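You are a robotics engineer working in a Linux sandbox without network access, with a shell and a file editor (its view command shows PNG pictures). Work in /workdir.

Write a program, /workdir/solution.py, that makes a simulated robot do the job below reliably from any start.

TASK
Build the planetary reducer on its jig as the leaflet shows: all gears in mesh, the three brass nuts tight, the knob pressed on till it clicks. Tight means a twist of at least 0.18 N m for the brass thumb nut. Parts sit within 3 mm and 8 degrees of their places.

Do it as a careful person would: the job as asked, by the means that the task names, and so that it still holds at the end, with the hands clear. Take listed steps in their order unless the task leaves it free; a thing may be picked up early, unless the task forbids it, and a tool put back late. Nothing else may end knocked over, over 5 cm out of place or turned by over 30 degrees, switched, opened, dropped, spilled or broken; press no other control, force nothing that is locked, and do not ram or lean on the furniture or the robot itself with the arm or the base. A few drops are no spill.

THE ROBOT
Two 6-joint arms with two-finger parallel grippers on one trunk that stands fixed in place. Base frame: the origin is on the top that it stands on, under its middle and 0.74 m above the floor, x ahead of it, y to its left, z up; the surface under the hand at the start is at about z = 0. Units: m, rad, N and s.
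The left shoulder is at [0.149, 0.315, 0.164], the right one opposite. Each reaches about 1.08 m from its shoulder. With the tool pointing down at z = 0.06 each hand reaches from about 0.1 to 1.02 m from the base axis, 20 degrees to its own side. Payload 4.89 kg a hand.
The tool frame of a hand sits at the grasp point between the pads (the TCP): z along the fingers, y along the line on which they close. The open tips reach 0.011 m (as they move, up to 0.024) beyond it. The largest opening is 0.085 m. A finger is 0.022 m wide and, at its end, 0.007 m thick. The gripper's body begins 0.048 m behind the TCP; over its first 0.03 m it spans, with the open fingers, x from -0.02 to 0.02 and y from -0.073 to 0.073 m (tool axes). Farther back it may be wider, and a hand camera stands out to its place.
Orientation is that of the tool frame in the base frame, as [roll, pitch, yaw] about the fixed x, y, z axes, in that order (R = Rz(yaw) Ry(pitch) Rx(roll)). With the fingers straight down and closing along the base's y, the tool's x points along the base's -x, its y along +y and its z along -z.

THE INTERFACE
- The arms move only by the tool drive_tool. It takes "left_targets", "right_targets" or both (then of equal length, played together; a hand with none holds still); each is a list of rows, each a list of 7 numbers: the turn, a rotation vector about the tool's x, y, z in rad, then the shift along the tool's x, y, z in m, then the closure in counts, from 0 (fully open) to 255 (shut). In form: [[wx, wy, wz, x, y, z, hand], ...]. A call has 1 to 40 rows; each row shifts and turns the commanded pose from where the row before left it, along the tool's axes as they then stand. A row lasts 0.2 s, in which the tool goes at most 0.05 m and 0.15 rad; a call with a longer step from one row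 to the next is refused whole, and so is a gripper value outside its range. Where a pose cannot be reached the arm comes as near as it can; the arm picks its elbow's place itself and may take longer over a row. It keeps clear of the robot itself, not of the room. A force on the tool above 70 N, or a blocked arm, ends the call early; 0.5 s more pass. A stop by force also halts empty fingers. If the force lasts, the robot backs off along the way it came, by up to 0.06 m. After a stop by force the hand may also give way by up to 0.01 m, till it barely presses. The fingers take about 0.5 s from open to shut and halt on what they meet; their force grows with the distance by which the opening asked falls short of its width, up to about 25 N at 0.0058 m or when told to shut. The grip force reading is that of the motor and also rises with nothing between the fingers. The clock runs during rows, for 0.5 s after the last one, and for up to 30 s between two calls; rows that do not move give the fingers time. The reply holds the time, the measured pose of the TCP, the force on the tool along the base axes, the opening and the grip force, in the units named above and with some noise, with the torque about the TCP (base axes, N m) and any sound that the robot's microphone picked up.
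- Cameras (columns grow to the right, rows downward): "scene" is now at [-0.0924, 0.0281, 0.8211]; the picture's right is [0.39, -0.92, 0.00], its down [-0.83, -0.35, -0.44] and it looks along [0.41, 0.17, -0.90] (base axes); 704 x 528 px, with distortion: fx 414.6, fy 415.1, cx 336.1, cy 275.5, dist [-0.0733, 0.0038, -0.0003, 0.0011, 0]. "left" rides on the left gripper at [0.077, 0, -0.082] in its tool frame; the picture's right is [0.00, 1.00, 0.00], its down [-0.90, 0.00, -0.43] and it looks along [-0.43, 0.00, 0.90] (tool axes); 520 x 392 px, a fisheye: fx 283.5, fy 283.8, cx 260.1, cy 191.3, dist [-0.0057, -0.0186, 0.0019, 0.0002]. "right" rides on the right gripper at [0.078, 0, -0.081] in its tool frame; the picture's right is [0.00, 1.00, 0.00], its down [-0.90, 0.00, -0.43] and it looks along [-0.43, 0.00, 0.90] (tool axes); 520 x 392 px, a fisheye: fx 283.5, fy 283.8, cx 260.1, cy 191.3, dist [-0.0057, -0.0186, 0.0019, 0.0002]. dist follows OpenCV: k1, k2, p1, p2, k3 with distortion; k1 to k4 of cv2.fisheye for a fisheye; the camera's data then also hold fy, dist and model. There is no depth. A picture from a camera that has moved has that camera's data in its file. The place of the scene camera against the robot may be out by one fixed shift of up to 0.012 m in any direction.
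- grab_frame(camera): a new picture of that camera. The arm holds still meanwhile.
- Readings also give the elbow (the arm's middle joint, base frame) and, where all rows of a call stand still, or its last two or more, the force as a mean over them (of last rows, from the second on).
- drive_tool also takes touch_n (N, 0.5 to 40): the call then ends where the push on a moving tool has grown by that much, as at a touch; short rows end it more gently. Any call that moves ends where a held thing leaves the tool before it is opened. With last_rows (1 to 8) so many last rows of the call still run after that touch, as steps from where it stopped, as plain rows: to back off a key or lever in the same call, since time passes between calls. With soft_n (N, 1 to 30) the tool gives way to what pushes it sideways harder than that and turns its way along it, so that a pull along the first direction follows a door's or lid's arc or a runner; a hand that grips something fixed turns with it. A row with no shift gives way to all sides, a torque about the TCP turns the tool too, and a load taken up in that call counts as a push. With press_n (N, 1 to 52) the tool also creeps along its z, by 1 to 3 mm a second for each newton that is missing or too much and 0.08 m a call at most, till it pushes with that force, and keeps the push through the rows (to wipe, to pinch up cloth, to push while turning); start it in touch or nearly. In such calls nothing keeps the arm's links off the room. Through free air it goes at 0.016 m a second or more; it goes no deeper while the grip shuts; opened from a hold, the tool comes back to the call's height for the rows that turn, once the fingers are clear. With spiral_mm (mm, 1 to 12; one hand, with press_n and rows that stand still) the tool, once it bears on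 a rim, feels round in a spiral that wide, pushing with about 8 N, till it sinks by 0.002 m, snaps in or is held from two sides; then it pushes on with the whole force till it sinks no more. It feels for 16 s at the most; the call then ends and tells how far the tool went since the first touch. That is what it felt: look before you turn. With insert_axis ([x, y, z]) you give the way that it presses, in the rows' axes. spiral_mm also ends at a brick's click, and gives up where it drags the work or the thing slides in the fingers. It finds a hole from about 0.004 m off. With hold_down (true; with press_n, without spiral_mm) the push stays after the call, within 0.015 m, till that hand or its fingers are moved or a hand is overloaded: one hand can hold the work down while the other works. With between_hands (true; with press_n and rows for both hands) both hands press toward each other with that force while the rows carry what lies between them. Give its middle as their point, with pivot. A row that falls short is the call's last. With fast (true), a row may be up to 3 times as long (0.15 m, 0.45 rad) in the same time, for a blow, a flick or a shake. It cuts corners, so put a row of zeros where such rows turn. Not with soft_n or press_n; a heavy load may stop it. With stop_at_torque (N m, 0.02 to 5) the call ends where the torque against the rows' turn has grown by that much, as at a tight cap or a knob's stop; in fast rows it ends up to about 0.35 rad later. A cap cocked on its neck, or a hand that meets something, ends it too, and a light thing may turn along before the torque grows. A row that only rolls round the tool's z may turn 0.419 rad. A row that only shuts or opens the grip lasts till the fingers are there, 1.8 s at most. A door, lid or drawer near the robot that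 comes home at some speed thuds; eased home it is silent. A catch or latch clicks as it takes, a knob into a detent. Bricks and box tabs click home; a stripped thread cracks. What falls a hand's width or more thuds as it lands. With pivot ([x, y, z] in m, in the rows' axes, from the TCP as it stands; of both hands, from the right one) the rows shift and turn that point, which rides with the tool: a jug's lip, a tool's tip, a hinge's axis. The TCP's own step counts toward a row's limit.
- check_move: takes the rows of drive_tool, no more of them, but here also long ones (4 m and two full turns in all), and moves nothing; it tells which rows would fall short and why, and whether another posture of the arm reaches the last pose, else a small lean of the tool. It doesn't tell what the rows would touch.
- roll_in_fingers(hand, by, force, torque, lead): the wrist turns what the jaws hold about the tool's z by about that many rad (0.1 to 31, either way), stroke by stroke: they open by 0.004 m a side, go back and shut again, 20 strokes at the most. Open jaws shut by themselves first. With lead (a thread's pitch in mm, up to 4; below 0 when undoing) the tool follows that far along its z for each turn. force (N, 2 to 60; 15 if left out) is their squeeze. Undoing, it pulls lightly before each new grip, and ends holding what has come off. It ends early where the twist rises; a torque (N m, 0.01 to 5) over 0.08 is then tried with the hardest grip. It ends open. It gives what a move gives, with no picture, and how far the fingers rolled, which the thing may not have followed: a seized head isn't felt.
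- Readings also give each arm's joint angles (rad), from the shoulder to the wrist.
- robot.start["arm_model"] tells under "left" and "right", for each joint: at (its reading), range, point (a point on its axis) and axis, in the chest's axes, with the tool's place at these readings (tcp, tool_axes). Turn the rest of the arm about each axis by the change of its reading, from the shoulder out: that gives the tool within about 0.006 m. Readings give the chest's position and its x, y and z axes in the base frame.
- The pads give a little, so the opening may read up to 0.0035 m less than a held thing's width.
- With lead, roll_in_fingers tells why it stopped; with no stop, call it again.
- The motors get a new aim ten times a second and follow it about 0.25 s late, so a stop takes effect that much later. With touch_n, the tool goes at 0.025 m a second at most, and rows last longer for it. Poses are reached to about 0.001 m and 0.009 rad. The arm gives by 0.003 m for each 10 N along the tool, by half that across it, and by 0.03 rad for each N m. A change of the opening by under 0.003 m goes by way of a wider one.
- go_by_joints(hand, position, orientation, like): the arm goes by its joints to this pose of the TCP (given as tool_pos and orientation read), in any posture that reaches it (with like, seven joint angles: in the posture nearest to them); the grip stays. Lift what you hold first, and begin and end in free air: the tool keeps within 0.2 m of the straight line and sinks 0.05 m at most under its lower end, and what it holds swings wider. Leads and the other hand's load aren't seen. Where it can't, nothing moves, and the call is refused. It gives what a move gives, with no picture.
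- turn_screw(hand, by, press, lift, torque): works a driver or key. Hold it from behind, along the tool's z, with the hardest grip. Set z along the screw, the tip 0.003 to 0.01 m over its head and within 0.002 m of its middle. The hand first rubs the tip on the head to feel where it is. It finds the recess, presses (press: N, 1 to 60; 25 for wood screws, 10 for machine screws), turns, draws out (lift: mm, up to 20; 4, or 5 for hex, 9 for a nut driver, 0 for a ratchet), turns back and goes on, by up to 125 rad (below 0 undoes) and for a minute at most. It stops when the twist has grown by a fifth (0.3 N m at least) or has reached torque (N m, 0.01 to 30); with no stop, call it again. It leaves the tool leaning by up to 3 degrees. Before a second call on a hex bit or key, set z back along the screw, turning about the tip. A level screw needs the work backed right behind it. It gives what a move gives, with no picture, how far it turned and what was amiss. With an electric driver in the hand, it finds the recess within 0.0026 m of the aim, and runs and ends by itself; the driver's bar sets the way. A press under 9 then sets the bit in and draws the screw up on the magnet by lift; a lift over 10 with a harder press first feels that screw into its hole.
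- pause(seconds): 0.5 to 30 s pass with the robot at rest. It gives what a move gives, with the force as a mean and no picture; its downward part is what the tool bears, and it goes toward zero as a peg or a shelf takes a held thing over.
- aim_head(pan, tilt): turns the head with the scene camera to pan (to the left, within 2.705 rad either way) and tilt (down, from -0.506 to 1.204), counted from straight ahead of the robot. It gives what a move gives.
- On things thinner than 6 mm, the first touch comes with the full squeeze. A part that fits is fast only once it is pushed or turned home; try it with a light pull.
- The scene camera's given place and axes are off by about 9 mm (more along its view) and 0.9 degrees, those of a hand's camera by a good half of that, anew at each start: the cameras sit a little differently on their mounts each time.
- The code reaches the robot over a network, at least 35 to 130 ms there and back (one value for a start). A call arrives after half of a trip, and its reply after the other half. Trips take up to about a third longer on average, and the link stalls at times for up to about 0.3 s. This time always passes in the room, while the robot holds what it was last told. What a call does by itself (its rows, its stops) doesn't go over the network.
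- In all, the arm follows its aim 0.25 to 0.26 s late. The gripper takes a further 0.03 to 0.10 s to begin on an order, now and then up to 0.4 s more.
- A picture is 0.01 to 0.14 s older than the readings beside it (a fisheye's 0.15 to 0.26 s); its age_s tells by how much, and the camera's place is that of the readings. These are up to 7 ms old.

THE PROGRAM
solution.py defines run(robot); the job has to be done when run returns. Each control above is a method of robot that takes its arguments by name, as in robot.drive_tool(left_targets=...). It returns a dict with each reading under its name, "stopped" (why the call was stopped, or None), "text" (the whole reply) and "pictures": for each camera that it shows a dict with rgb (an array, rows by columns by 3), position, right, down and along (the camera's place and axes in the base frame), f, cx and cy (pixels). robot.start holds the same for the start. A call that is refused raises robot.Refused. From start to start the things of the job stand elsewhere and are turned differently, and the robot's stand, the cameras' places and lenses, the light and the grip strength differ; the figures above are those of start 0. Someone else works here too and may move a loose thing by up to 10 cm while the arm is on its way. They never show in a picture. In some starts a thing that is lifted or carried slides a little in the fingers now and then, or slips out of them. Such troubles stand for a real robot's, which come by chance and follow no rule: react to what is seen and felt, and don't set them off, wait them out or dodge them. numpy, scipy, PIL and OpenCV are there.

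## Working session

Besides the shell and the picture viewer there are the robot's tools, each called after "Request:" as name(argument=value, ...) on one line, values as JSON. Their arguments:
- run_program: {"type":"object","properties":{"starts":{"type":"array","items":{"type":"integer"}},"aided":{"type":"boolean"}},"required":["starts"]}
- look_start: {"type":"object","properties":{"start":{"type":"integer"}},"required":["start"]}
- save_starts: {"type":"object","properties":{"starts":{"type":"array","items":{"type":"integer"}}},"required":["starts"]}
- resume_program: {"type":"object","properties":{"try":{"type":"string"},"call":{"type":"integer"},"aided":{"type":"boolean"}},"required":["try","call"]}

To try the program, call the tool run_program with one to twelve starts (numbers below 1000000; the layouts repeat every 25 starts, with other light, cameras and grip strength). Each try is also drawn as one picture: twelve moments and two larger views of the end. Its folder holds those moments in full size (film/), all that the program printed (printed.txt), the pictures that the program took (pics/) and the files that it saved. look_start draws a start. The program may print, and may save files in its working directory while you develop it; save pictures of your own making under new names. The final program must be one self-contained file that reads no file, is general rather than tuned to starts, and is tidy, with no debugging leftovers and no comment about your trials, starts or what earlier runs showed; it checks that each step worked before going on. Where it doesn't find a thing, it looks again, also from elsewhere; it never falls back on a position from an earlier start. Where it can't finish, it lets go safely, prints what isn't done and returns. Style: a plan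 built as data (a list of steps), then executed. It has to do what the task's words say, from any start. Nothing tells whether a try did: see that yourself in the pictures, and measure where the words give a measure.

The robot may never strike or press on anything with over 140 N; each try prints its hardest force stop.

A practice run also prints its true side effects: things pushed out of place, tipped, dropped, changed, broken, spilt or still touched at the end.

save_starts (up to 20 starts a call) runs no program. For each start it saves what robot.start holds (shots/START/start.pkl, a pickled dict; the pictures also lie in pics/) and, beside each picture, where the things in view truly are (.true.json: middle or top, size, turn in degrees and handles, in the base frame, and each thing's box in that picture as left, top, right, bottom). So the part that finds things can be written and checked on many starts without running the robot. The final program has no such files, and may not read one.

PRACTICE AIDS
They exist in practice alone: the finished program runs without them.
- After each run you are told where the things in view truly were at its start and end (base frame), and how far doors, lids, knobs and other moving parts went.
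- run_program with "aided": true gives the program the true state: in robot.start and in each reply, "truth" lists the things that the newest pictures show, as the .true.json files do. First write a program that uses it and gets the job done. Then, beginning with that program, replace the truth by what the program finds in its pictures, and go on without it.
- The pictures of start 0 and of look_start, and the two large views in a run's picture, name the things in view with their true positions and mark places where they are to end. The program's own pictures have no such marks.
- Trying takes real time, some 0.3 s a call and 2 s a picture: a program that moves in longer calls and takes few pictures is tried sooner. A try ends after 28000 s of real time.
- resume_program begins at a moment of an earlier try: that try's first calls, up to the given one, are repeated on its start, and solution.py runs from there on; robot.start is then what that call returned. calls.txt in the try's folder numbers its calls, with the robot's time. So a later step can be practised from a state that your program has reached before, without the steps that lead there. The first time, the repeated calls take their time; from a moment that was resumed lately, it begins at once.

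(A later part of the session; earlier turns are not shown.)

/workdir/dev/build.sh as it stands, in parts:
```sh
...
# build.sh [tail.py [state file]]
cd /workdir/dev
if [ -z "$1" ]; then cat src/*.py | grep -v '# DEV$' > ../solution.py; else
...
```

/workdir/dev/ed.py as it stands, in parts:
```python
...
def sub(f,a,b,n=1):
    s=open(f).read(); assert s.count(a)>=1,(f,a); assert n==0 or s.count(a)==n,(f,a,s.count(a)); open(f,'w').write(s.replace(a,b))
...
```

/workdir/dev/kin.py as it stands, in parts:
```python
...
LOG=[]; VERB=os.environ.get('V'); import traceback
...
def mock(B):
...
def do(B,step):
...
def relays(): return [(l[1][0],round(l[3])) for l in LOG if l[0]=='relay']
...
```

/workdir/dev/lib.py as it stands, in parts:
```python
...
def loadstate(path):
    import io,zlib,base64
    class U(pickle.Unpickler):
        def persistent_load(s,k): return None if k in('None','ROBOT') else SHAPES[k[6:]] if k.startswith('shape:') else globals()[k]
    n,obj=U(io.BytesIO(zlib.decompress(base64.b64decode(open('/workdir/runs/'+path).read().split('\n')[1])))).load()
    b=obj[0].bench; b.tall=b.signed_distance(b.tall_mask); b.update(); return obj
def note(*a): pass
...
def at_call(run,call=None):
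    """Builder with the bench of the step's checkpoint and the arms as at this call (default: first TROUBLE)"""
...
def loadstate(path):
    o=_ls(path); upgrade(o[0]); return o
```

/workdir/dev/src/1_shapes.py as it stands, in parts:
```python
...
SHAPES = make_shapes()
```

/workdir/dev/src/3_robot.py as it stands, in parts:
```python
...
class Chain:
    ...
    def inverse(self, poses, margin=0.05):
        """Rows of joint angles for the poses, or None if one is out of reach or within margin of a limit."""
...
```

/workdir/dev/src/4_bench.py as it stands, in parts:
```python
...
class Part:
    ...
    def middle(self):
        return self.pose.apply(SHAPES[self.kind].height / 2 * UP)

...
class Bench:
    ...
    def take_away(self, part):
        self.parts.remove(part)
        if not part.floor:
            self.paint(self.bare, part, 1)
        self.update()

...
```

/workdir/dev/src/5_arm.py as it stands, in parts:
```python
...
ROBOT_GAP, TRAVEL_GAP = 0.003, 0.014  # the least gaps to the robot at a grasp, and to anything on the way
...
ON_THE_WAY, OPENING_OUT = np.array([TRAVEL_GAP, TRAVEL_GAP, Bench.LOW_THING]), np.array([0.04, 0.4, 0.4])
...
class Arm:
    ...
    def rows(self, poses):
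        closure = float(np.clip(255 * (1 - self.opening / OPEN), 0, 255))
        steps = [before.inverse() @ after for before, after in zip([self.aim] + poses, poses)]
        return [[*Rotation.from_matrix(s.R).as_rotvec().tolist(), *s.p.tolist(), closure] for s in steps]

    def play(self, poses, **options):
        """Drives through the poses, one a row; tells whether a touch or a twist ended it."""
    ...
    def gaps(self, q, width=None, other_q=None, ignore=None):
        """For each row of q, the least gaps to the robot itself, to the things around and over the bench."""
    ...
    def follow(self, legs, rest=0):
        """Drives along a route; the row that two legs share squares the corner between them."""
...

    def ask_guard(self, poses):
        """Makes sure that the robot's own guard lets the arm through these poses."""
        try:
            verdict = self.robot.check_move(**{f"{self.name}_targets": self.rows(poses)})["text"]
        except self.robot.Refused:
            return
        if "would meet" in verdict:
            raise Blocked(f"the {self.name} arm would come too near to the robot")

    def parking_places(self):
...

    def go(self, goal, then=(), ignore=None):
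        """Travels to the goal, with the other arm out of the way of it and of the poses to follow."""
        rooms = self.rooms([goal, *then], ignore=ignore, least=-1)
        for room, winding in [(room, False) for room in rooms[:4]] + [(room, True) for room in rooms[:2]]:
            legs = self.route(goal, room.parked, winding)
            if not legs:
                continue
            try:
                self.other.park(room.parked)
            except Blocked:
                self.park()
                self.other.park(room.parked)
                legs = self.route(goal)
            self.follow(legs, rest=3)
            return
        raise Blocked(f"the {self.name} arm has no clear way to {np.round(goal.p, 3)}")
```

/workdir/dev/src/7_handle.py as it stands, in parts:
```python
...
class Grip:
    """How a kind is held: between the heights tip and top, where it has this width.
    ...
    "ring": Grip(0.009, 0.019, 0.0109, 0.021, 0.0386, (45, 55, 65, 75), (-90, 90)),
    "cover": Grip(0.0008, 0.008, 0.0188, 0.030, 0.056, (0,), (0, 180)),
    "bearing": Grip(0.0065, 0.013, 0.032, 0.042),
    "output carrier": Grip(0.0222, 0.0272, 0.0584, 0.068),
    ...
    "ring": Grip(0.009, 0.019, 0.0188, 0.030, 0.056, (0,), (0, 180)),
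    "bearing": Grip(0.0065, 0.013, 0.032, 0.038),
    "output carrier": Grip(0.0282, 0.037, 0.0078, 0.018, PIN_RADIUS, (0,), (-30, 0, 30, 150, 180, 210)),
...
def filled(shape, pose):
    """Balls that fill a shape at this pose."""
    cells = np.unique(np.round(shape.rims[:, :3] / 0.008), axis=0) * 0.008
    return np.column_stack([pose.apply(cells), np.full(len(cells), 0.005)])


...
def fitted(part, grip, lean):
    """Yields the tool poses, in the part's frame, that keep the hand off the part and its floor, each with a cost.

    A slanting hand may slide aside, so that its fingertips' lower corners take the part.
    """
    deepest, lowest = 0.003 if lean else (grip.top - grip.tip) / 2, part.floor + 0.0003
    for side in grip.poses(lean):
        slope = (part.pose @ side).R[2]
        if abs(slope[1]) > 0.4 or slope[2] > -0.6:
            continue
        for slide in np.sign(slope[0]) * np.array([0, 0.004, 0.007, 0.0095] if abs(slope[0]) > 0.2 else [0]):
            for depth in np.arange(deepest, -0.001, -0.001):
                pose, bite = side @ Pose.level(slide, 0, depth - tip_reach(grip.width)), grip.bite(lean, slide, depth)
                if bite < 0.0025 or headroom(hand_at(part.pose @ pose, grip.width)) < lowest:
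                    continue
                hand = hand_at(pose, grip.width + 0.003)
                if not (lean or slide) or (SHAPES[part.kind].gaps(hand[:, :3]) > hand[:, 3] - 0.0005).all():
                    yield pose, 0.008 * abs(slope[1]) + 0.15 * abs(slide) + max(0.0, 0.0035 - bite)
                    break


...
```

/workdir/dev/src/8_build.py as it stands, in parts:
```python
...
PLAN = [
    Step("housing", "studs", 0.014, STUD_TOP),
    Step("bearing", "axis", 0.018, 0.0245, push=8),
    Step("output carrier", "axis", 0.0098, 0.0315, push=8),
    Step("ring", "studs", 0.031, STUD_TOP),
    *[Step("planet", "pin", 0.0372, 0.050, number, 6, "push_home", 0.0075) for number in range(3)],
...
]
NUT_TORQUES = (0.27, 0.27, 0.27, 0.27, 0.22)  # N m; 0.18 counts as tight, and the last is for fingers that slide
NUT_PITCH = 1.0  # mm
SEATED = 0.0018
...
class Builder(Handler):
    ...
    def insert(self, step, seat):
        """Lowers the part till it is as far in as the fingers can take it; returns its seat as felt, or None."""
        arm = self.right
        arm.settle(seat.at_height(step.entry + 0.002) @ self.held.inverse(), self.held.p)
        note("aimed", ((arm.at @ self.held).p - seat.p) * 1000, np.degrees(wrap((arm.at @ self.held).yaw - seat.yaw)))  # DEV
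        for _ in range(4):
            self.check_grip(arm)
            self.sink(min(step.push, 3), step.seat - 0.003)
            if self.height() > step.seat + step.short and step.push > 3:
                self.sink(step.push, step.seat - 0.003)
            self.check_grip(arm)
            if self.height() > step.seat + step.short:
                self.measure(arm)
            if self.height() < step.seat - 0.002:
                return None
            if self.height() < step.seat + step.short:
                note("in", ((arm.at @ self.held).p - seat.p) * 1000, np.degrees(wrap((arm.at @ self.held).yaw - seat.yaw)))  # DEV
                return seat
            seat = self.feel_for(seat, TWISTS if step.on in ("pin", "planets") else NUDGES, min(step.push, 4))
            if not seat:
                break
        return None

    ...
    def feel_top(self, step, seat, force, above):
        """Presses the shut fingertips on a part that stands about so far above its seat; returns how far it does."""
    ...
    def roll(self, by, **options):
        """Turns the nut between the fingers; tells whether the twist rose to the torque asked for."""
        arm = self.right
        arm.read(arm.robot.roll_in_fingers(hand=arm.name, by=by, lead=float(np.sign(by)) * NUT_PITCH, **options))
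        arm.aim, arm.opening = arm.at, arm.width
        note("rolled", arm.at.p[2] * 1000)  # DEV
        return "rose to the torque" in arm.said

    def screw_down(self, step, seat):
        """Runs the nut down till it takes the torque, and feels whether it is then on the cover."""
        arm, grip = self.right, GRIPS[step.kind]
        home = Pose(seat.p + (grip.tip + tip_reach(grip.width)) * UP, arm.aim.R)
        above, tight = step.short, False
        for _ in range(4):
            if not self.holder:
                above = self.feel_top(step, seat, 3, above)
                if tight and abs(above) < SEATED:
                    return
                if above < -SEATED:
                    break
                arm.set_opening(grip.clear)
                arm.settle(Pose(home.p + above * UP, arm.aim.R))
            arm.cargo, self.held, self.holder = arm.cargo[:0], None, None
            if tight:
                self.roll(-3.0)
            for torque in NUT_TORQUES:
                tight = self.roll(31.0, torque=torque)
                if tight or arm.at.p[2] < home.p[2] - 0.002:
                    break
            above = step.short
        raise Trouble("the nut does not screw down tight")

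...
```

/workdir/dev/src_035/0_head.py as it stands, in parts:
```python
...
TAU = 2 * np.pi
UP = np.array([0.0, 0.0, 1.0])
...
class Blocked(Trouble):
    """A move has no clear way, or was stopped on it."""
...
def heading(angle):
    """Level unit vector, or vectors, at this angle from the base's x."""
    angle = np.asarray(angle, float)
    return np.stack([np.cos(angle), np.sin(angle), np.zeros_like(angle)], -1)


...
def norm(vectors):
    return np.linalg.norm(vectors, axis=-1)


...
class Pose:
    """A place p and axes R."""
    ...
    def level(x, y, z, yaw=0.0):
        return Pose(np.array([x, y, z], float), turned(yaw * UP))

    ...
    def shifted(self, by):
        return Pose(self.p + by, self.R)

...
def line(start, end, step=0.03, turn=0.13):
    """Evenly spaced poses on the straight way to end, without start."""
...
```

```bash
cd /workdir; cat dev/src/6_scout.py
```

```text
# ---------------------------------------------------------------- finding things

SURVEY = [("left", 0.38, 0.42, 1.57, 0.0), ("left", 0.38, 0.50, 1.57, 0.3), ("left", 0.28, 0.52, 2.2, 0.3),
          ("right", 0.33, -0.33, 1.57, 0.0), ("right", 0.33, -0.13, 1.57, 0.0), ("right", 0.33, 0.07, 1.57, 0.0),
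          ("right", 0.33, 0.27, 1.57, 0.0), ("right", 0.24, 0.10, 2.7, 0.1)]
SURVEY_HEIGHT = 0.3
RECOGNISED, LOCATED = 0.62, 0.5  # the support needed in one picture, and in each of three


class Scout:
    """Looks over the bench with both hand cameras.  tumbled holds the kinds of which one may lie upside down."""

    def __init__(self, robot):
        self.left, self.right = Arm(robot, "left"), Arm(robot, "right")
        self.left.other, self.right.other = self.right, self.left
        body = np.vstack([self.left.balls(), self.right.balls()])
        free = (body[:, :2] + body[:, 3:]).max(0) - 0.02
        feet = np.array([[*self.left.chain.base, 0.085], [*self.right.chain.base, 0.085], [0, 0, 0, 0.05]])
        self.bench = Bench(np.maximum(free, self.left.chain.base[:2] + [0.5, 0.2]), feet)
        self.left.bench = self.right.bench = self.bench
        self.tumbled = set()

    def look_at(self, target, radius, distance, arms=None, yaw=None, ignore=None, slant=0.0):
        """A picture of the target and the arm that took it, from near yaw if that is given and leaning by slant."""
        sights = target + radius * heading(np.arange(8) * TAU / 8)
        options = []
        for rank, arm in enumerate(arms or (self.right, self.left)):
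            rank += 20 * max(0.0, norm(target - arm.chain.base) - 0.87)
            for way in np.arange(16) * TAU / 16:
                turn = abs(wrap(way - (arm.aim.yaw + np.pi if yaw is None else yaw)))
                for lean, extra in ((0.0, 0.0), (0.0, 0.05), (0.3, 0.0), (0.3, 0.06), (0.55, 0.06)):
                    pose = arm.viewpoint(target, way, lean, distance + extra, -0.12)
                    ray = rod_balls(target + 0.02 * UP, pose.apply(CAMERA_IN_TOOL), min(radius, 0.015), 12)
                    hidden = max(0.0, -self.bench.gaps(ray, ignore).min())
                    cost = (0.1 if yaw is None else 1) * turn + 3 * abs(lean - slant) + 10 * extra + 80 * hidden
                    options.append((rank + cost, arm, pose))
        options.sort(key=lambda option: option[0])
        for arm, pose in islice(((arm, pose) for _, arm, pose in options if arm.can_see(pose, sights)), 6):
            view = arm.look_from(pose)
            if view:
                return arm, view
        raise Blocked(f"no camera can be brought over {np.round(target[:2], 2)}")

    def survey(self):
        """Maps the bench from above, finds the jig and calibrates both cameras on it."""
        shots = []
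        for aside in (0.0, 0.04, -0.04):
            shots += self.sweep(aside)
            jigs = sorted((part for part in self.bench.parts if part.kind == "jig"), key=lambda part: -part.merit)
            self.bench.parts = [part for part in self.bench.parts if part not in jigs]
            for jig in jigs[:3]:
                if self.bench.jig is None:
                    shots += self.calibrate(self.right, jig.pose.p, np.array([0.0, 1.6, 3.1, -1.6]) + 10 * aside)
            if self.bench.jig is not None:
                break
        else:
            raise Missing("the jig was not found")
        for turn in (0.0, 0.5, -0.5):
            views = self.calibrate(self.left, self.bench.jig.p, np.array([-1.6, 0.0, 1.6]) + turn)
            if views:
                break
        shots += views
        self.bench.forget()
        for arm, view in shots:
            view.set_mount(arm.mount)
            self.bench.take_in(view)
        self.bench.mapped = True

    def calibrate(self, arm, place, yaws):
        """Takes pictures of the jig and calibrates on them; returns them with the arm, or nothing if it fails."""
        try:
            views = [self.look_at(place + 0.03 * UP + aside * heading(yaw + TAU / 4), 0.05, 0.23, [arm], yaw)[1]
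                     for yaw, aside in zip(yaws, (0.05, -0.06, -0.05, 0.06))]
            self.fit_mount(arm, place, views)
        except Trouble as trouble:
            print(f"{arm.name} camera: {trouble}")
            arm.mount = np.zeros(6)
            return []
        return [(arm, view) for view in views]

    def fit_mount(self, arm, place, views):
        """Finds how the camera sits on its mount from pictures of the jig, and the jig too at first."""
        shape, known = SHAPES["jig"], self.bench.jig
        turns = [known.yaw] if known else Plan(views[0]).squareness(place) + np.arange(4) * TAU / 4
        loose = np.array([0.004, 0.004, 0.005, 0.01, 0.01, 0.03])

        def rough_fit(view, turn):
            starts = [search(view, shape, spins(shape, Pose.level(*place[:2], z, turn), 0.02), 0.02)
                      for z in (-0.014, -0.007, 0, 0.007, 0.014)]
            return likeliest(fit([view], shape, start, loose, spans=(4, 3, 2)) for start in starts)

        turn = likeliest(rough_fit(view, turn) for view in views[:2] for turn in turns).pose.yaw
        fits = [rough_fit(view, turn) for view in views]
        marks = np.vstack([0.09 * heading(THIRDS + 1), STUD_RADIUS * heading(THIRDS) + STUD_TOP * UP])
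        seen = [view.project(f.pose.apply(marks)) for view, f in zip(views, fits)]

        def jig_pose(values):
            return Pose.level(values[6], values[7], 0, values[8])

        def misses(values):
            for view in views:
                view.set_mount(values[:6])
            gaps = [(view.project(jig_pose(values).apply(marks)) - pixels).ravel() for view, pixels in zip(views, seen)]
            return np.concatenate(gaps + [values[:6] / 0.01])

        values = least_squares(misses, [0] * 6 + [*place[:2], fits[0].pose.yaw], loss="soft_l1", x_scale=0.01).x
        arm.mount = values[:6].copy()
        result = fit(views, shape, jig_pose(values), ON_BENCH, mount=arm.mount)
        note("calib", arm.name, np.round(arm.mount * 1000, 1), np.round(result.pose.p, 4), round(result.pose.yaw, 4), round(result.support, 2), np.round([f.support for f in fits], 2))  # DEV
        if result.support < 0.45:
            raise Trouble("the pictures do not bear out the jig's outline")
        arm.agree_with(views)
        note("bias", arm.bias * 1000)  # DEV
        self.bench.jig = known or result.pose

    def examine(self, part, view):
        """Fits the part's outline in a close picture; a part that is not there leaves the list."""
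        screens, span = self.bench.built(), 0.004 if part.known else 0.015
        lying = part.known and not part.stands
        if lying:
            fits = {part.kind: refit(view, part.kind, [part.pose], 0.002, TOPPLED, screens)}
        else:
            fits = {kind: recognise(view, kind, part.middle, span, screens) for kind in part.may_be}
        kind = max(fits, key=lambda kind: fits[kind].support)
        found = fits[kind].support > (LOCATED - 0.1 if lying else RECOGNISED)
        note("examine", part.kind, round(part.merit, 2), part.pose.p, {k: round(float(f.support), 2) for k, f in fits.items()}, *([fits[kind].pose.p, np.degrees([fits[kind].pose.yaw, fits[kind].pose.tilt])] if found else []))  # DEV
        self.bench.parts.remove(part)
        self.bench.take_in(view)
        if found:
            part.kind, part.pose, part.merit, part.known = kind, fits[kind].pose, 1.0, True
            self.bench.confirm(part)
        return found

    def search_out(self, kind, place, span, top=0.06):
        """Looks from three sides for a part that lies anyhow, with its middle within span of a place and below top."""
        bench, target, first = self.bench, place * [1, 1, 0] + top / 3 * UP, self.right.aim.yaw + np.pi
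        bench.parts = [part for part in bench.parts
                       if kind not in part.may_be or norm((part.middle - place)[:2]) > 0.02]
        views = [self.look_at(target, span, 0.15 + span / 2, yaw=first + turn, ignore=bench.jig, slant=0.3)[1]
                 for turn in THIRDS]
        things = bench.built() + [(SHAPES[part.kind], part.pose) for part in bench.sure_parts()
                                  if norm(part.middle - place) < span + 0.05]
        corner = place * [1, 1, 0] - [span, span, 0]
        found = locate(views, kind, corner, corner + [2 * span, 2 * span, top], things)
        note("located", kind, np.round(corner + [span, span, 0], 4).tolist(), span, top, found.support, *([found.pose.p, found.pose.R[:, 2]] if found.pose else []))  # DEV
        part = Part(kind, found.pose, known=True)
        if found.support < LOCATED or bench.foot_gap(part.middle) < 0:
            return None
        bench.confirm(part)
        return part

    def search_at(self, part, kind):
        """Searches out a kind where a part was sighted."""
        return self.search_out(kind, part.middle, 0.012 + SHAPES[kind].radius * (0.9 if part.stray else 0.5))

    def search_jig(self, kind):
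        return self.search_out(kind, self.bench.jig.p, 0.06 + SHAPES[kind].radius, STUD_TOP + 0.025)

    def find(self, kind):
        """A loose part of this kind, as just seen from close by.  Looks from elsewhere till one turns up."""
        def doubt(part):
            unsure = max(0.0, SURE - part.merit)
            other = 0.3 * (part.kind != kind) + 3 * part.awkward
            return tries(part) + 3 * unsure + other + 0.3 * norm(part.pose.p - self.bench.jig.p)

        def tries(part):
            return sum(norm(part.middle - place) < 0.02 for place in looked)

        looked, self.bench.sought = [], kind
        for sweep in range(3):
            for _ in range(7):
                parts = [part for part in self.bench.parts if kind in part.may_be and tries(part) < 2
                         and part.merit > 0.5 - 0.08 * sweep and self.bench.tall_gap(part.pose.p) > -0.01
                         and (part.pose.p[:2] < self.bench.walls - 0.01).all() and (sweep or not part.awkward)]
                if not parts:
                    break
                part = min(parts, key=doubt)
                again = tries(part)
                looked.append(part.middle)
                try:
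                    if again or not part.known and (part.stray or kind in self.tumbled):
                        part = self.search_at(part, kind)
                    else:
                        _, view = self.look_at(part.middle, SHAPES[kind].radius, 0.17, ignore=part)
                        if not self.examine(part, view) and part.merit > SURE:
                            self.look_round(part.middle)
                    if part in self.bench.parts and part.known and part.kind == kind:
                        return part
                except Blocked:
                    continue
            part = sweep and self.search_jig(kind)
            if part:
                return part
            if sweep < 2:
                self.sweep(0.04 * sweep)
        raise Missing(f"no {kind} was found")

    def look_round(self, place):
        """Takes in the bench round a place from higher up."""
        self.bench.take_in(self.look_at(place * [1, 1, 0], 0.05, 0.3)[1])

    def sweep(self, aside=0.0):
        """Pictures of the bench from above, each with the arm that took it."""
        shots = []
        for name, x, y, yaw, lean in SURVEY:
            arm = getattr(self, name)
            pose = Pose(np.array([x - aside, y + aside, SURVEY_HEIGHT]), pointing_down(yaw, lean))
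            view = arm.can_see(pose) and arm.look_from(pose)
            if view:
                self.bench.take_in(view)
                shots.append((arm, view))
        return shots
```

```bash
cd /workdir; grep "roll_in_fingers" runs/037_start41/log.txt | sed 's/  */ /g; s/roll_in_fingers {hand: right//; s/o\[[^]]*\]//; s/F\[[^]]*\]//; s/T\[[^]]*\]//' | cut -c1-420; for d in runs/037_* runs/035_*; do echo "$d $(grep -c roll_in_fingers $d/log.txt)"; done | tr '\n' ' '; echo; grep "roll_in_fingers" runs/037_start25/log.txt | sed 's/  */ /g; s/roll_in_fingers {hand: right//; s/o\[[^]]*\]//; s/F\[[^]]*\]//; s/T\[[^]]*\]//' | cut -c1-420
```

```text
494 t981.7  by: 31.0 lead: 1.0 torque: 0.27} p[345.3 179.6 112.3]    w0.0393 fingers rolled: 18.5 / strokes: 7
495 t1050.1  by: 31.0 lead: 1.0 torque: 0.27} p[345.3 180.4 110.6]    w0.0395 fingers rolled: 18.85 / strokes: 7
496 t1111.6  by: 31.0 lead: 1.0 torque: 0.27} p[344.8 180.3 110.4]    w0.0386 fingers rolled: 11.362 / strokes: 6
497 t1182.6  by: 31.0 lead: 1.0 torque: 0.27} p[345.3 179.1 109.5]    w0.0391 fingers rolled: 16.93 / strokes: 6
498 t1228.8  by: 31.0 lead: 1.0 torque: 0.22} p[344.9 179.7 109.0]    w0.0391 fingers rolled: 7.802 / strokes: 5 / stopped: the twist at the wrist rose to the torque asked for
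525 t1326.1  by: 31.0 lead: 1.0 torque: 0.27} p[267.1 225.8 111.6]    w0.0401 fingers rolled: 18.326 / strokes: 7
526 t1395.5  by: 31.0 lead: 1.0 torque: 0.27} p[267.3 224.8 109.0]    w0.0396 fingers rolled: 18.85 / strokes: 7
527 t1468.2  by: 31.0 lead: 1.0 torque: 0.27} p[267.0 225.0 107.8]    w0.0383 fingers rolled: 14.504 / strokes: 7
528 t1537.1  by: 31.0 lead: 1.0 torque: 0.27} p[267.2 225.8 104.6]    w0.0388 fingers rolled: 16.93 / strokes: 6
537 t1607.8  by: 31.0 lead: 1.0 torque: 0.27} p[267.0 224.9 106.9]    w0.0399 fingers rolled: 11.537 / strokes: 6
538 t1675.7  by: 31.0 lead: 1.0 torque: 0.27} p[267.3 225.1 104.6]    w0.0381 fingers rolled: 16.755 / strokes: 6
547 t1750.8  by: 31.0 lead: 1.0 torque: 0.27} p[266.8 225.3 106.5]    w0.0383 fingers rolled: 9.477 / strokes: 7
548 t1824.4  by: 31.0 lead: 1.0 torque: 0.27} p[267.6 224.8 104.2]    w0.039 fingers rolled: 12.549 / strokes: 9
559 t1915.2  by: 31.0 lead: 1.0 torque: 0.27} p[267.1 225.0 106.1]    w0.0389 fingers rolled: 10.524 / strokes: 10
560 t1974.8  by: 31.0 lead: 1.0 torque: 0.27} p[267.7 225.0 104.3]    w0.0384 fingers rolled: 9.25 / strokes: 8 / stopped: the twist at the wrist rose to the torque asked for
577 t2058.7  by: 31.0 lead: 1.0 torque: 0.27} p[267.8 224.8 105.6]    w0.0392 fingers rolled: 7.295 / strokes: 8 / stopped: the twist at the wrist rose to the torque asked for
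608 t2160.7  by: 31.0 lead: 1.0 torque: 0.27} p[267.0 134.9 110.3]    w0.04 fingers rolled: 18.151 / strokes: 7
609 t2229.1  by: 31.0 lead: 1.0 torque: 0.27} p[266.9 134.4 106.7]    w0.0394 fingers rolled: 18.85 / strokes: 7
610 t2287.9  by: 31.0 lead: 1.0 torque: 0.27} p[267.1 135.0 105.3]    w0.0385 fingers rolled: 8.186 / strokes: 7 / stopped: the twist at the wrist rose to the torque asked for
runs/037_start25 9 runs/037_start26 10 runs/037_start28 9 runs/037_start29 9 runs/037_start32 9 runs/037_start38 0 runs/037_start39 0 runs/037_start40 9 runs/037_start41 19 runs/037_start46 11 runs/037_start60 9 runs/037_start61 9 runs/035_start13 9 runs/035_start14 11 runs/035_start15 0 runs/035_start16 0 runs/035_start17 9 runs/035_start18 10 runs/035_start19 9 runs/035_start20 9 runs/035_start21 0 runs/035_start22 9 runs/035_start23 9 runs/035_start24 9 
499 t964.9  by: 31.0 lead: 1.0 torque: 0.27} p[344.5 178.9 112.3]    w0.0394 fingers rolled: 18.5 / strokes: 7
500 t1033.6  by: 31.0 lead: 1.0 torque: 0.27} p[344.8 179.4 110.6]    w0.0389 fingers rolled: 18.85 / strokes: 7
501 t1055.8  by: 31.0 lead: 1.0 torque: 0.27} p[344.9 179.9 110.2]    w0.0383 fingers rolled: 1.501 / strokes: 3 / stopped: the twist at the wrist rose to the torque asked for
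530 t1155.3  by: 31.0 lead: 1.0 torque: 0.27} p[266.9 224.9 110.9]    w0.0393 fingers rolled: 18.675 / strokes: 7
531 t1223.4  by: 31.0 lead: 1.0 torque: 0.27} p[267.7 225.1 108.5]    w0.038 fingers rolled: 18.85 / strokes: 7
532 t1245.2  by: 31.0 lead: 1.0 torque: 0.27} p[267.3 225.6 108.9]    w0.0382 fingers rolled: 0.471 / strokes: 2 / stopped: the twist at the wrist rose to the torque asked for
575 t1373.1  by: 31.0 lead: 1.0 torque: 0.27} p[267.4 135.1 111.1]    w0.0383 fingers rolled: 18.151 / strokes: 7
576 t1441.1  by: 31.0 lead: 1.0 torque: 0.27} p[267.3 135.0 107.1]    w0.038 fingers rolled: 18.85 / strokes: 7
577 t1464.5  by: 31.0 lead: 1.0 torque: 0.27} p[267.3 134.7 107.0]    w0.0384 fingers rolled: 1.501 / strokes: 3 / stopped: the twist at the wrist rose to the torque asked for
```

```bash
cd /workdir; cp -r dev/src dev/src_037; python3 - <<'E'
import sys; sys.path.insert(0,'/workdir/dev')
from ed import sub
f='dev/src/7_handle.py'
sub(f,'''    "cover": Grip(0.0008, 0.008, 0.0188, 0.030, 0.056, (0,), (0, 180)),
    "bearing": Grip(0.0065, 0.013, 0.032, 0.042),''','''    "cover": Grip(0.0008, 0.008, 0.0188, 0.030, 0.056, (0,), (0,)),
    "bearing": Grip(0.0065, 0.013, 0.032, 0.042),''')
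sub(f,'''    "bearing": Grip(0.0065, 0.013, 0.032, 0.038),''','''    "cover": Grip(0.0008, 0.008, 0.0188, 0.030, 0.056, (0,), (180,)),
    "bearing": Grip(0.0065, 0.013, 0.032, 0.038),''')
sub(f,'''    A slanting hand may slide aside, so that its fingertips' lower corners take the part.
''','''    A slanting hand may slide aside, so that its fingertips' lower corners take the part.
    It costs more if the fingers hide the part from the camera.
''')
sub(f,'''                    yield pose, 0.008 * abs(slope[1]) + 0.15 * abs(slide) + max(0.0, 0.0035 - bite)
''','''                    hidden = pose.inverse().p[0] < -0.04
                    yield pose, 0.008 * abs(slope[1]) + 0.15 * abs(slide) + max(0.0, 0.0035 - bite) + 0.003 * hidden
''')
f='dev/src/8_build.py'
sub(f,'''NUT_TORQUES = (0.27, 0.27, 0.27, 0.27, 0.22)  # N m; 0.18 counts as tight, and the last is for fingers that slide''',
'''NUT_TORQUES = (0.27, 0.24, 0.22, 0.20)  # N m; 0.18 counts as tight, and the lower ones are for fingers that slide''')
sub(f,'''        above, tight = step.short, False
        for _ in range(4):
            if not self.holder:
                above = self.feel_top(step, seat, 3, above)
                if tight and abs(above) < SEATED:
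                    return
                if above < -SEATED:
                    break
''','''        above, tight, torques = step.short, False, NUT_TORQUES
        for _ in range(6):
            if not self.holder:
                above = self.feel_top(step, seat, 3, above)
                if above < -SEATED:
                    break
                if above < SEATED and tight:
                    return
                if above < SEATED:
                    torques = torques[1:] or torques
''')
sub(f,'''            for torque in NUT_TORQUES:
                tight = self.roll(31.0, torque=torque)
''','''            for _ in range(4):
                tight = self.roll(31.0, torque=torques[0])
''')
f='dev/src/5_arm.py'
sub(f,'''    def go(self, goal, then=(), ignore=None):
        """Travels to the goal, with the other arm out of the way of it and of the poses to follow."""
''','''    def ease_out(self):
        """From close by the robot, takes the step to most room that its guard allows; tells whether it did."""
        here, steps = self.gaps(self.q)[0], []
        for way in heading(np.arange(12) * TAU / 12) + UP / 2 if here[0] < 2 * TRAVEL_GAP else []:
            poses = line(self.aim, self.aim.shifted(0.025 * way), 0.01)
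            q = self.chain.inverse(poses, margin=0.02)
            if q is not None and (self.gaps(q) > np.minimum(here - 0.001, ON_THE_WAY)).all():
                steps.append((self.gaps(q)[-1, 0], poses))
        for gap, poses in sorted(steps, key=lambda step: -step[0]):
            if gap > here[0] and self.guard_allows(poses):
                note("eased out", here[0], gap)  # DEV
                self.play(poses)
                return True
        return False

    def go(self, goal, then=(), ignore=None):
        """Travels to the goal; where that fails close by the robot, once more from further out."""
        try:
            self.travel(goal, then, ignore)
        except Blocked:
            if not self.ease_out():
                raise
            self.travel(goal, then, ignore)

    def travel(self, goal, then, ignore):
        """Follows a route to the goal, with the other arm out of the way of it and of the poses to follow."""
''')
sub(f,'''    def ask_guard(self, poses):
        """Makes sure that the robot's own guard lets the arm through these poses."""
        try:
            verdict = self.robot.check_move(**{f"{self.name}_targets": self.rows(poses)})["text"]
        except self.robot.Refused:
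            return
        if "would meet" in verdict:
            raise Blocked(f"the {self.name} arm would come too near to the robot")
''','''    def guard_allows(self, poses):
        """Whether the robot's own guard lets the arm through these poses."""
        try:
            return "would meet" not in self.robot.check_move(**{f"{self.name}_targets": self.rows(poses)})["text"]
        except self.robot.Refused:
            return True

    def ask_guard(self, poses):
        if not self.guard_allows(poses):
            raise Blocked(f"the {self.name} arm would come too near to the robot")
''')
E
cat dev/build.sh; cat dev/e25.py; cat dev/kin.py; ls runs | tr '\n' ' ' | cut -c1-3000
```

```text
#!/bin/bash
# build.sh [tail.py [state file]]
cd /workdir/dev
if [ -z "$1" ]; then cat src/*.py | grep -v '# DEV$' > ../solution.py; else
cat src/*.py harness.py "$1" > ../solution.py
if [ -n "$2" ]; then echo "STATE = '$(tail -1 ../runs/$2)'" >> ../solution.py; echo "resume at call $(head -1 ../runs/$2)"; fi; fi
python3 -m py_compile ../solution.py && wc -l ../solution.py; rm -rf ../__pycache__
from kin import *
for run in sys.argv[1:]:
    B,V=runviews(run); b=B.bench; old=sorted((p.kind) for p in b.sure_parts())
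    b.mapped=False; b.walls=np.array([0.56,0.62]); b.forget()
    for n in sorted(V):
        if V[n].step is None: b.take_in(V[n])
    b.mapped=True; new=sorted(p.kind for p in b.sure_parts())
    oc=[(np.round(p.pose.p,3).tolist(),round(p.merit,2)) for p in b.parts if p.kind=='output carrier' and p.merit>0.5]
    mock(B); t=time.time(); LOG.clear(); bad=[]
    for i,step in enumerate(PLAN):
        ok,tr=do(B,step)
        if tr: bad.append((i,ok,tr[-1]))
        if not ok:
            if B.holder: B.let_go(B.holder)
            B.bench.stack.append((step.kind,B.seats(step)[0]))
    print(run,'same' if old==new else (len(old),len(new)),oc,'own %.3f'%B.minown,relays(),bad,'%.0fs'%(time.time()-t),flush=True)
"""kinematic dry runs of fetch + present on real bench maps"""
from lib import *
import lib, collections
LOG=[]; VERB=os.environ.get('V'); import traceback
lib.note=lambda *a: LOG.append(a)
def mock(B):
    for arm in (B.left,B.right):
        def play(poses,arm=arm,**o):
            q=arm.chain.inverse(poses,margin=0)
            if q is None: raise Blocked('IK')
            if len(poses)>3: B.rowsum+=len(poses); g=arm.gaps(q)[:,0]; B.minown=min(B.minown,g.min()); (g.min()<0 and VERB) and print('    neg',arm.name,B.bench.sought,[f.name for f in traceback.extract_stack()[-6:-1]],g.round(3)[[0,g.argmin(),-1]],g.argmin(),len(g),poses[g.argmin()].p.round(3))
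            arm.at=arm.aim=poses[-1]; arm.q=q[-1:]; arm.width=arm.opening or (B._grip.width-0.0005); return False
        arm.play=play; arm.look=lambda:1; arm.ask_guard=lambda p:1
        arm.settle=lambda goal,*a,arm=arm,**k: not arm.play([goal])
    def examine(part,view): part.known=True; part.kind=B.bench.sought; return True
    B.examine=examine; B.measure=lambda a:True; B.rowsum=0; B.minown=1
    pick=B.pick
    def pk(arm,part,hold): B._grip=hold.grip; return pick(arm,part,hold)
    B.pick=pk; B.bench.take_in=lambda v:1; B.sweep=lambda a:[]
    def so(*a): raise Trouble('search_out')
    B.search_out=so
def fill(B,k):
    B.bench.stack=[]
    for s in PLAN[:k]: B.bench.stack.append((s.kind,B.seats(s)[0]))
def do(B,step):
    tr=[]
    for attempt in range(6):
        try:
            if attempt: B.empty_hands()
            B.fetch(step); seat=B.present(step); a=B.right; a.play([seat@B.held.inverse()]); B.let_go(a); a.play([a.aim.at_height(0.15)]); B.bench.stack.append((step.kind,seat)); return True,tr
        except Trouble as e:
            tr.append(str(e))
            if len(tr)>1 and tr[-1]==tr[-2]: break
    return False,tr
STATES=[f'027_start{k}/state_0.b64' for k in range(13) if k!=1]+['023_start1/state_0.b64']
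def relays(): return [(l[1][0],round(l[3])) for l in LOG if l[0]=='relay']
if __name__=='__main__':
  if sys.argv[1]=='real':
    for s in eval('STATES'+sys.argv[2]):
        B=loadstate(s)[0]; mock(B); t=time.time(); LOG.clear(); bad=[]
        for i,step in enumerate(PLAN):
            ok,tr=do(B,step)
            if tr: bad.append((i,ok,tr[-1]))
            if not ok:
                if B.holder: B.let_go(B.holder)
                B.bench.stack.append((step.kind,B.seats(step)[0]))
        print(s[4:-12],'rows',B.rowsum,'own %.3f'%B.minown,'wind',sum(l[0]=='winding' for l in LOG),relays(),bad,'%.0fs'%(time.time()-t),flush=True)
  else:
    rng=np.random.default_rng(int(sys.argv[2])); n=0; t0=time.time(); fails=0
    while n<int(sys.argv[3]):
        s=STATES[rng.integers(13)]; B=loadstate(s)[0]; k=rng.choice([0,1,2,3,4,4,4,7,12,13,14,14,17]); step=PLAN[k]; r=min(SHAPES[step.kind].radius,0.05)
        for _ in range(50):
            nm=rng.choice(list('LLLMMR')); c,rr={'L':(B.left.chain.base,0.076),'R':(B.right.chain.base,0.076),'M':(np.zeros(3),0.05)}[nm]
            cl=rng.uniform(*eval(sys.argv[4])); az=rng.uniform(-1.6,1.6); p=c+(rr+r+cl)*heading(az)
            if p[0]>0.06 and -0.42<p[1]-B.bench.jig.p[1]<0.3 and B.bench.jig_gap(p)>r+0.03 and all(norm(q.pose.p-p)>r+SHAPES[q.kind].radius+0.03 or step.kind in q.may_be for q in B.bench.sure_parts()): break
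        else: continue
        [B.bench.take_away(q) for q in B.bench.sure_parts() if step.kind in q.may_be]; B.bench.parts=B.bench.sure_parts(); part=Part(step.kind,Pose.level(*p[:2],0,rng.uniform(0,TAU)),known=True); B.bench.confirm(part)
        mock(B); fill(B,k); LOG.clear(); t=time.time(); ok,tr=do(B,step); n+=1; fails+=not ok
        if tr or time.time()-t>25: print('OK ' if ok else 'BAD',s[9:-12],step.kind[:6],nm,'c%.0f az%.0f'%(cl*1000,np.degrees(az)),p[:2].round(3),relays(),tr[-1:],'%.0fs'%(time.time()-t),flush=True)
    print(n,'fails',fails,'%.0fs'%(time.time()-t0))
002_start0 003_start0 004_start0 005_start1 006_start2 007_start0 007_start1 007_start10 007_start11 007_start2 007_start3 007_start4 007_start5 007_start6 007_start7 007_start8 007_start9 008_start0 008_start1 008_start10 008_start11 008_start2 008_start3 008_start4 008_start5 008_start6 008_start7 008_start8 008_start9 009_start7 010_start7 011_start7 012_start7 013_start7 014_start7 015_start7 016_start7 017_start7 018_start7 019_start7 020_start7 021_start7 022_start7 023_start0 023_start1 023_start2 023_start3 023_start7 023_start9 024_start1 025_start1 026_start1 027_start0 027_start10 027_start11 027_start12 027_start2 027_start3 027_start4 027_start5 027_start6 027_start7 027_start8 027_start9 028_start10 028_start11 028_start12 028_start2 028_start6 028_start9 029_start27 029_start30 029_start31 029_start33 029_start34 029_start35 029_start36 029_start37 030_start33 031_start52 031_start55 031_start58 031_start59 032_start77 032_start80 032_start83 032_start84 033_start77 034_start80 035_start13 035_start14 035_start15 035_start16 035_start17 035_start18 035_start19 035_start20 035_start21 035_start22 035_start23 035_start24 037_start25 037_start26 037_start28 037_start29 037_start32 037_start38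 037_start39 037_start40 037_start41 037_start46 037_start60 037_start61 
```

```bash
cd /workdir; nproc; sed -i 's/arm.ask_guard=lambda p:1/arm.guard_allows=lambda p:True/' dev/kin.py; cat > dev/e32.py <<'E'
from kin import *
np.set_printoptions(precision=3,suppress=True,linewidth=200)
B,_=at_call('037_start39',300); a=B.right
B.bench.take_away(min(B.bench.parts,key=lambda p:norm(p.middle[:2]-[0.151,0.358])))
a.cargo=filled(SHAPES['planet'],a.at.inverse()@Pose.level(0.1513,0.3581,0.03,0))
print(a.gaps(a.q))
def ga(p):
    d=p[-1].p-a.at.p; print('  ask',np.degrees(np.arctan2(d[1],d[0])).round(),a.gaps(a.chain.inverse(p))[-1]); return False
a.guard_allows=ga; print(a.ease_out())
E
dev/py e32.py; cat > dev/e33.py <<'E'
from kin import *
for run in sys.argv[1:]:
    if not os.path.exists(f'/workdir/runs/{run}/state_13.b64'): continue
    B=loadstate(run+'/state_13.b64')[0]; mock(B); LOG.clear(); t=time.time()
    for p in B.bench.parts: p.__dict__.setdefault('awkward',False)
    ok,tr=do(B,PLAN[13]); print(run,ok,tr[-1:],relays(),[round(l[1],4) for l in LOG if l[0]=='hold merit'],'%.0fs'%(time.time()-t),flush=True)
E
(dev/py e33.py $(cd runs; ls -d 037_*) > /tmp/a1 2>&1 &  dev/py e33.py $(cd runs; ls -d 035_* 032_*) > /tmp/a2 2>&1 & wait); cat /tmp/a1 /tmp/a2
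```

```text
2
[[0.011 0.015 0.025]]
  ask -30.0 [0.035 0.032 0.037]
  ask 0.0 [0.031 0.029 0.038]
  ask -60.0 [0.031 0.033 0.037]
  ask 30.0 [0.022 0.022 0.037]
  ask -90.0 [0.021 0.033 0.037]
False
037_start25 True [] [] [np.float64(0.0115)] 1s
037_start26 True [] [] [np.float64(0.0115)] 0s
037_start28 True [] [] [np.float64(0.0115)] 1s
037_start29 True [] [] [np.float64(0.0115)] 0s
037_start32 True [] [] [np.float64(0.0116)] 1s
037_start38 True [] [] [np.float64(0.0115)] 1s
037_start40 True [] [] [np.float64(0.0115)] 1s
037_start41 True [] [] [np.float64(0.0115)] 1s
037_start46 True [] [] [np.float64(0.0115)] 1s
037_start60 True [] [] [np.float64(0.0115)] 0s
037_start61 True [] [] [np.float64(0.0115)] 1s
032_start77 True [] [] [np.float64(0.0116)] 1s
032_start83 True [] [] [np.float64(0.0115)] 1s
032_start84 True [] [] [np.float64(0.0115)] 1s
035_start13 True [] [] [np.float64(0.0115)] 1s
035_start14 True [] [] [np.float64(0.0115)] 1s
035_start17 True [] [] [np.float64(0.0115)] 1s
035_start18 True [] [] [np.float64(0.0115)] 1s
035_start19 True [] [] [np.float64(0.0115)] 1s
035_start20 True [] [] [np.float64(0.0115)] 1s
035_start22 True [] [] [np.float64(0.0115)] 0s
035_start23 True [] [] [np.float64(0.0115)] 1s
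035_start24 True [] [] [np.float64(0.0115)] 1s
```

```bash
cd /workdir; grep -hv '# DEV$' dev/src/*.py | awk 'length>120'; dev/build.sh; grep -n "DEV\|note(\|checkpoint\|traceback" solution.py | grep -v "def note\|\.note(" | head; cp solution.py dev/final_038.py
```

```text
2454 ../solution.py
```

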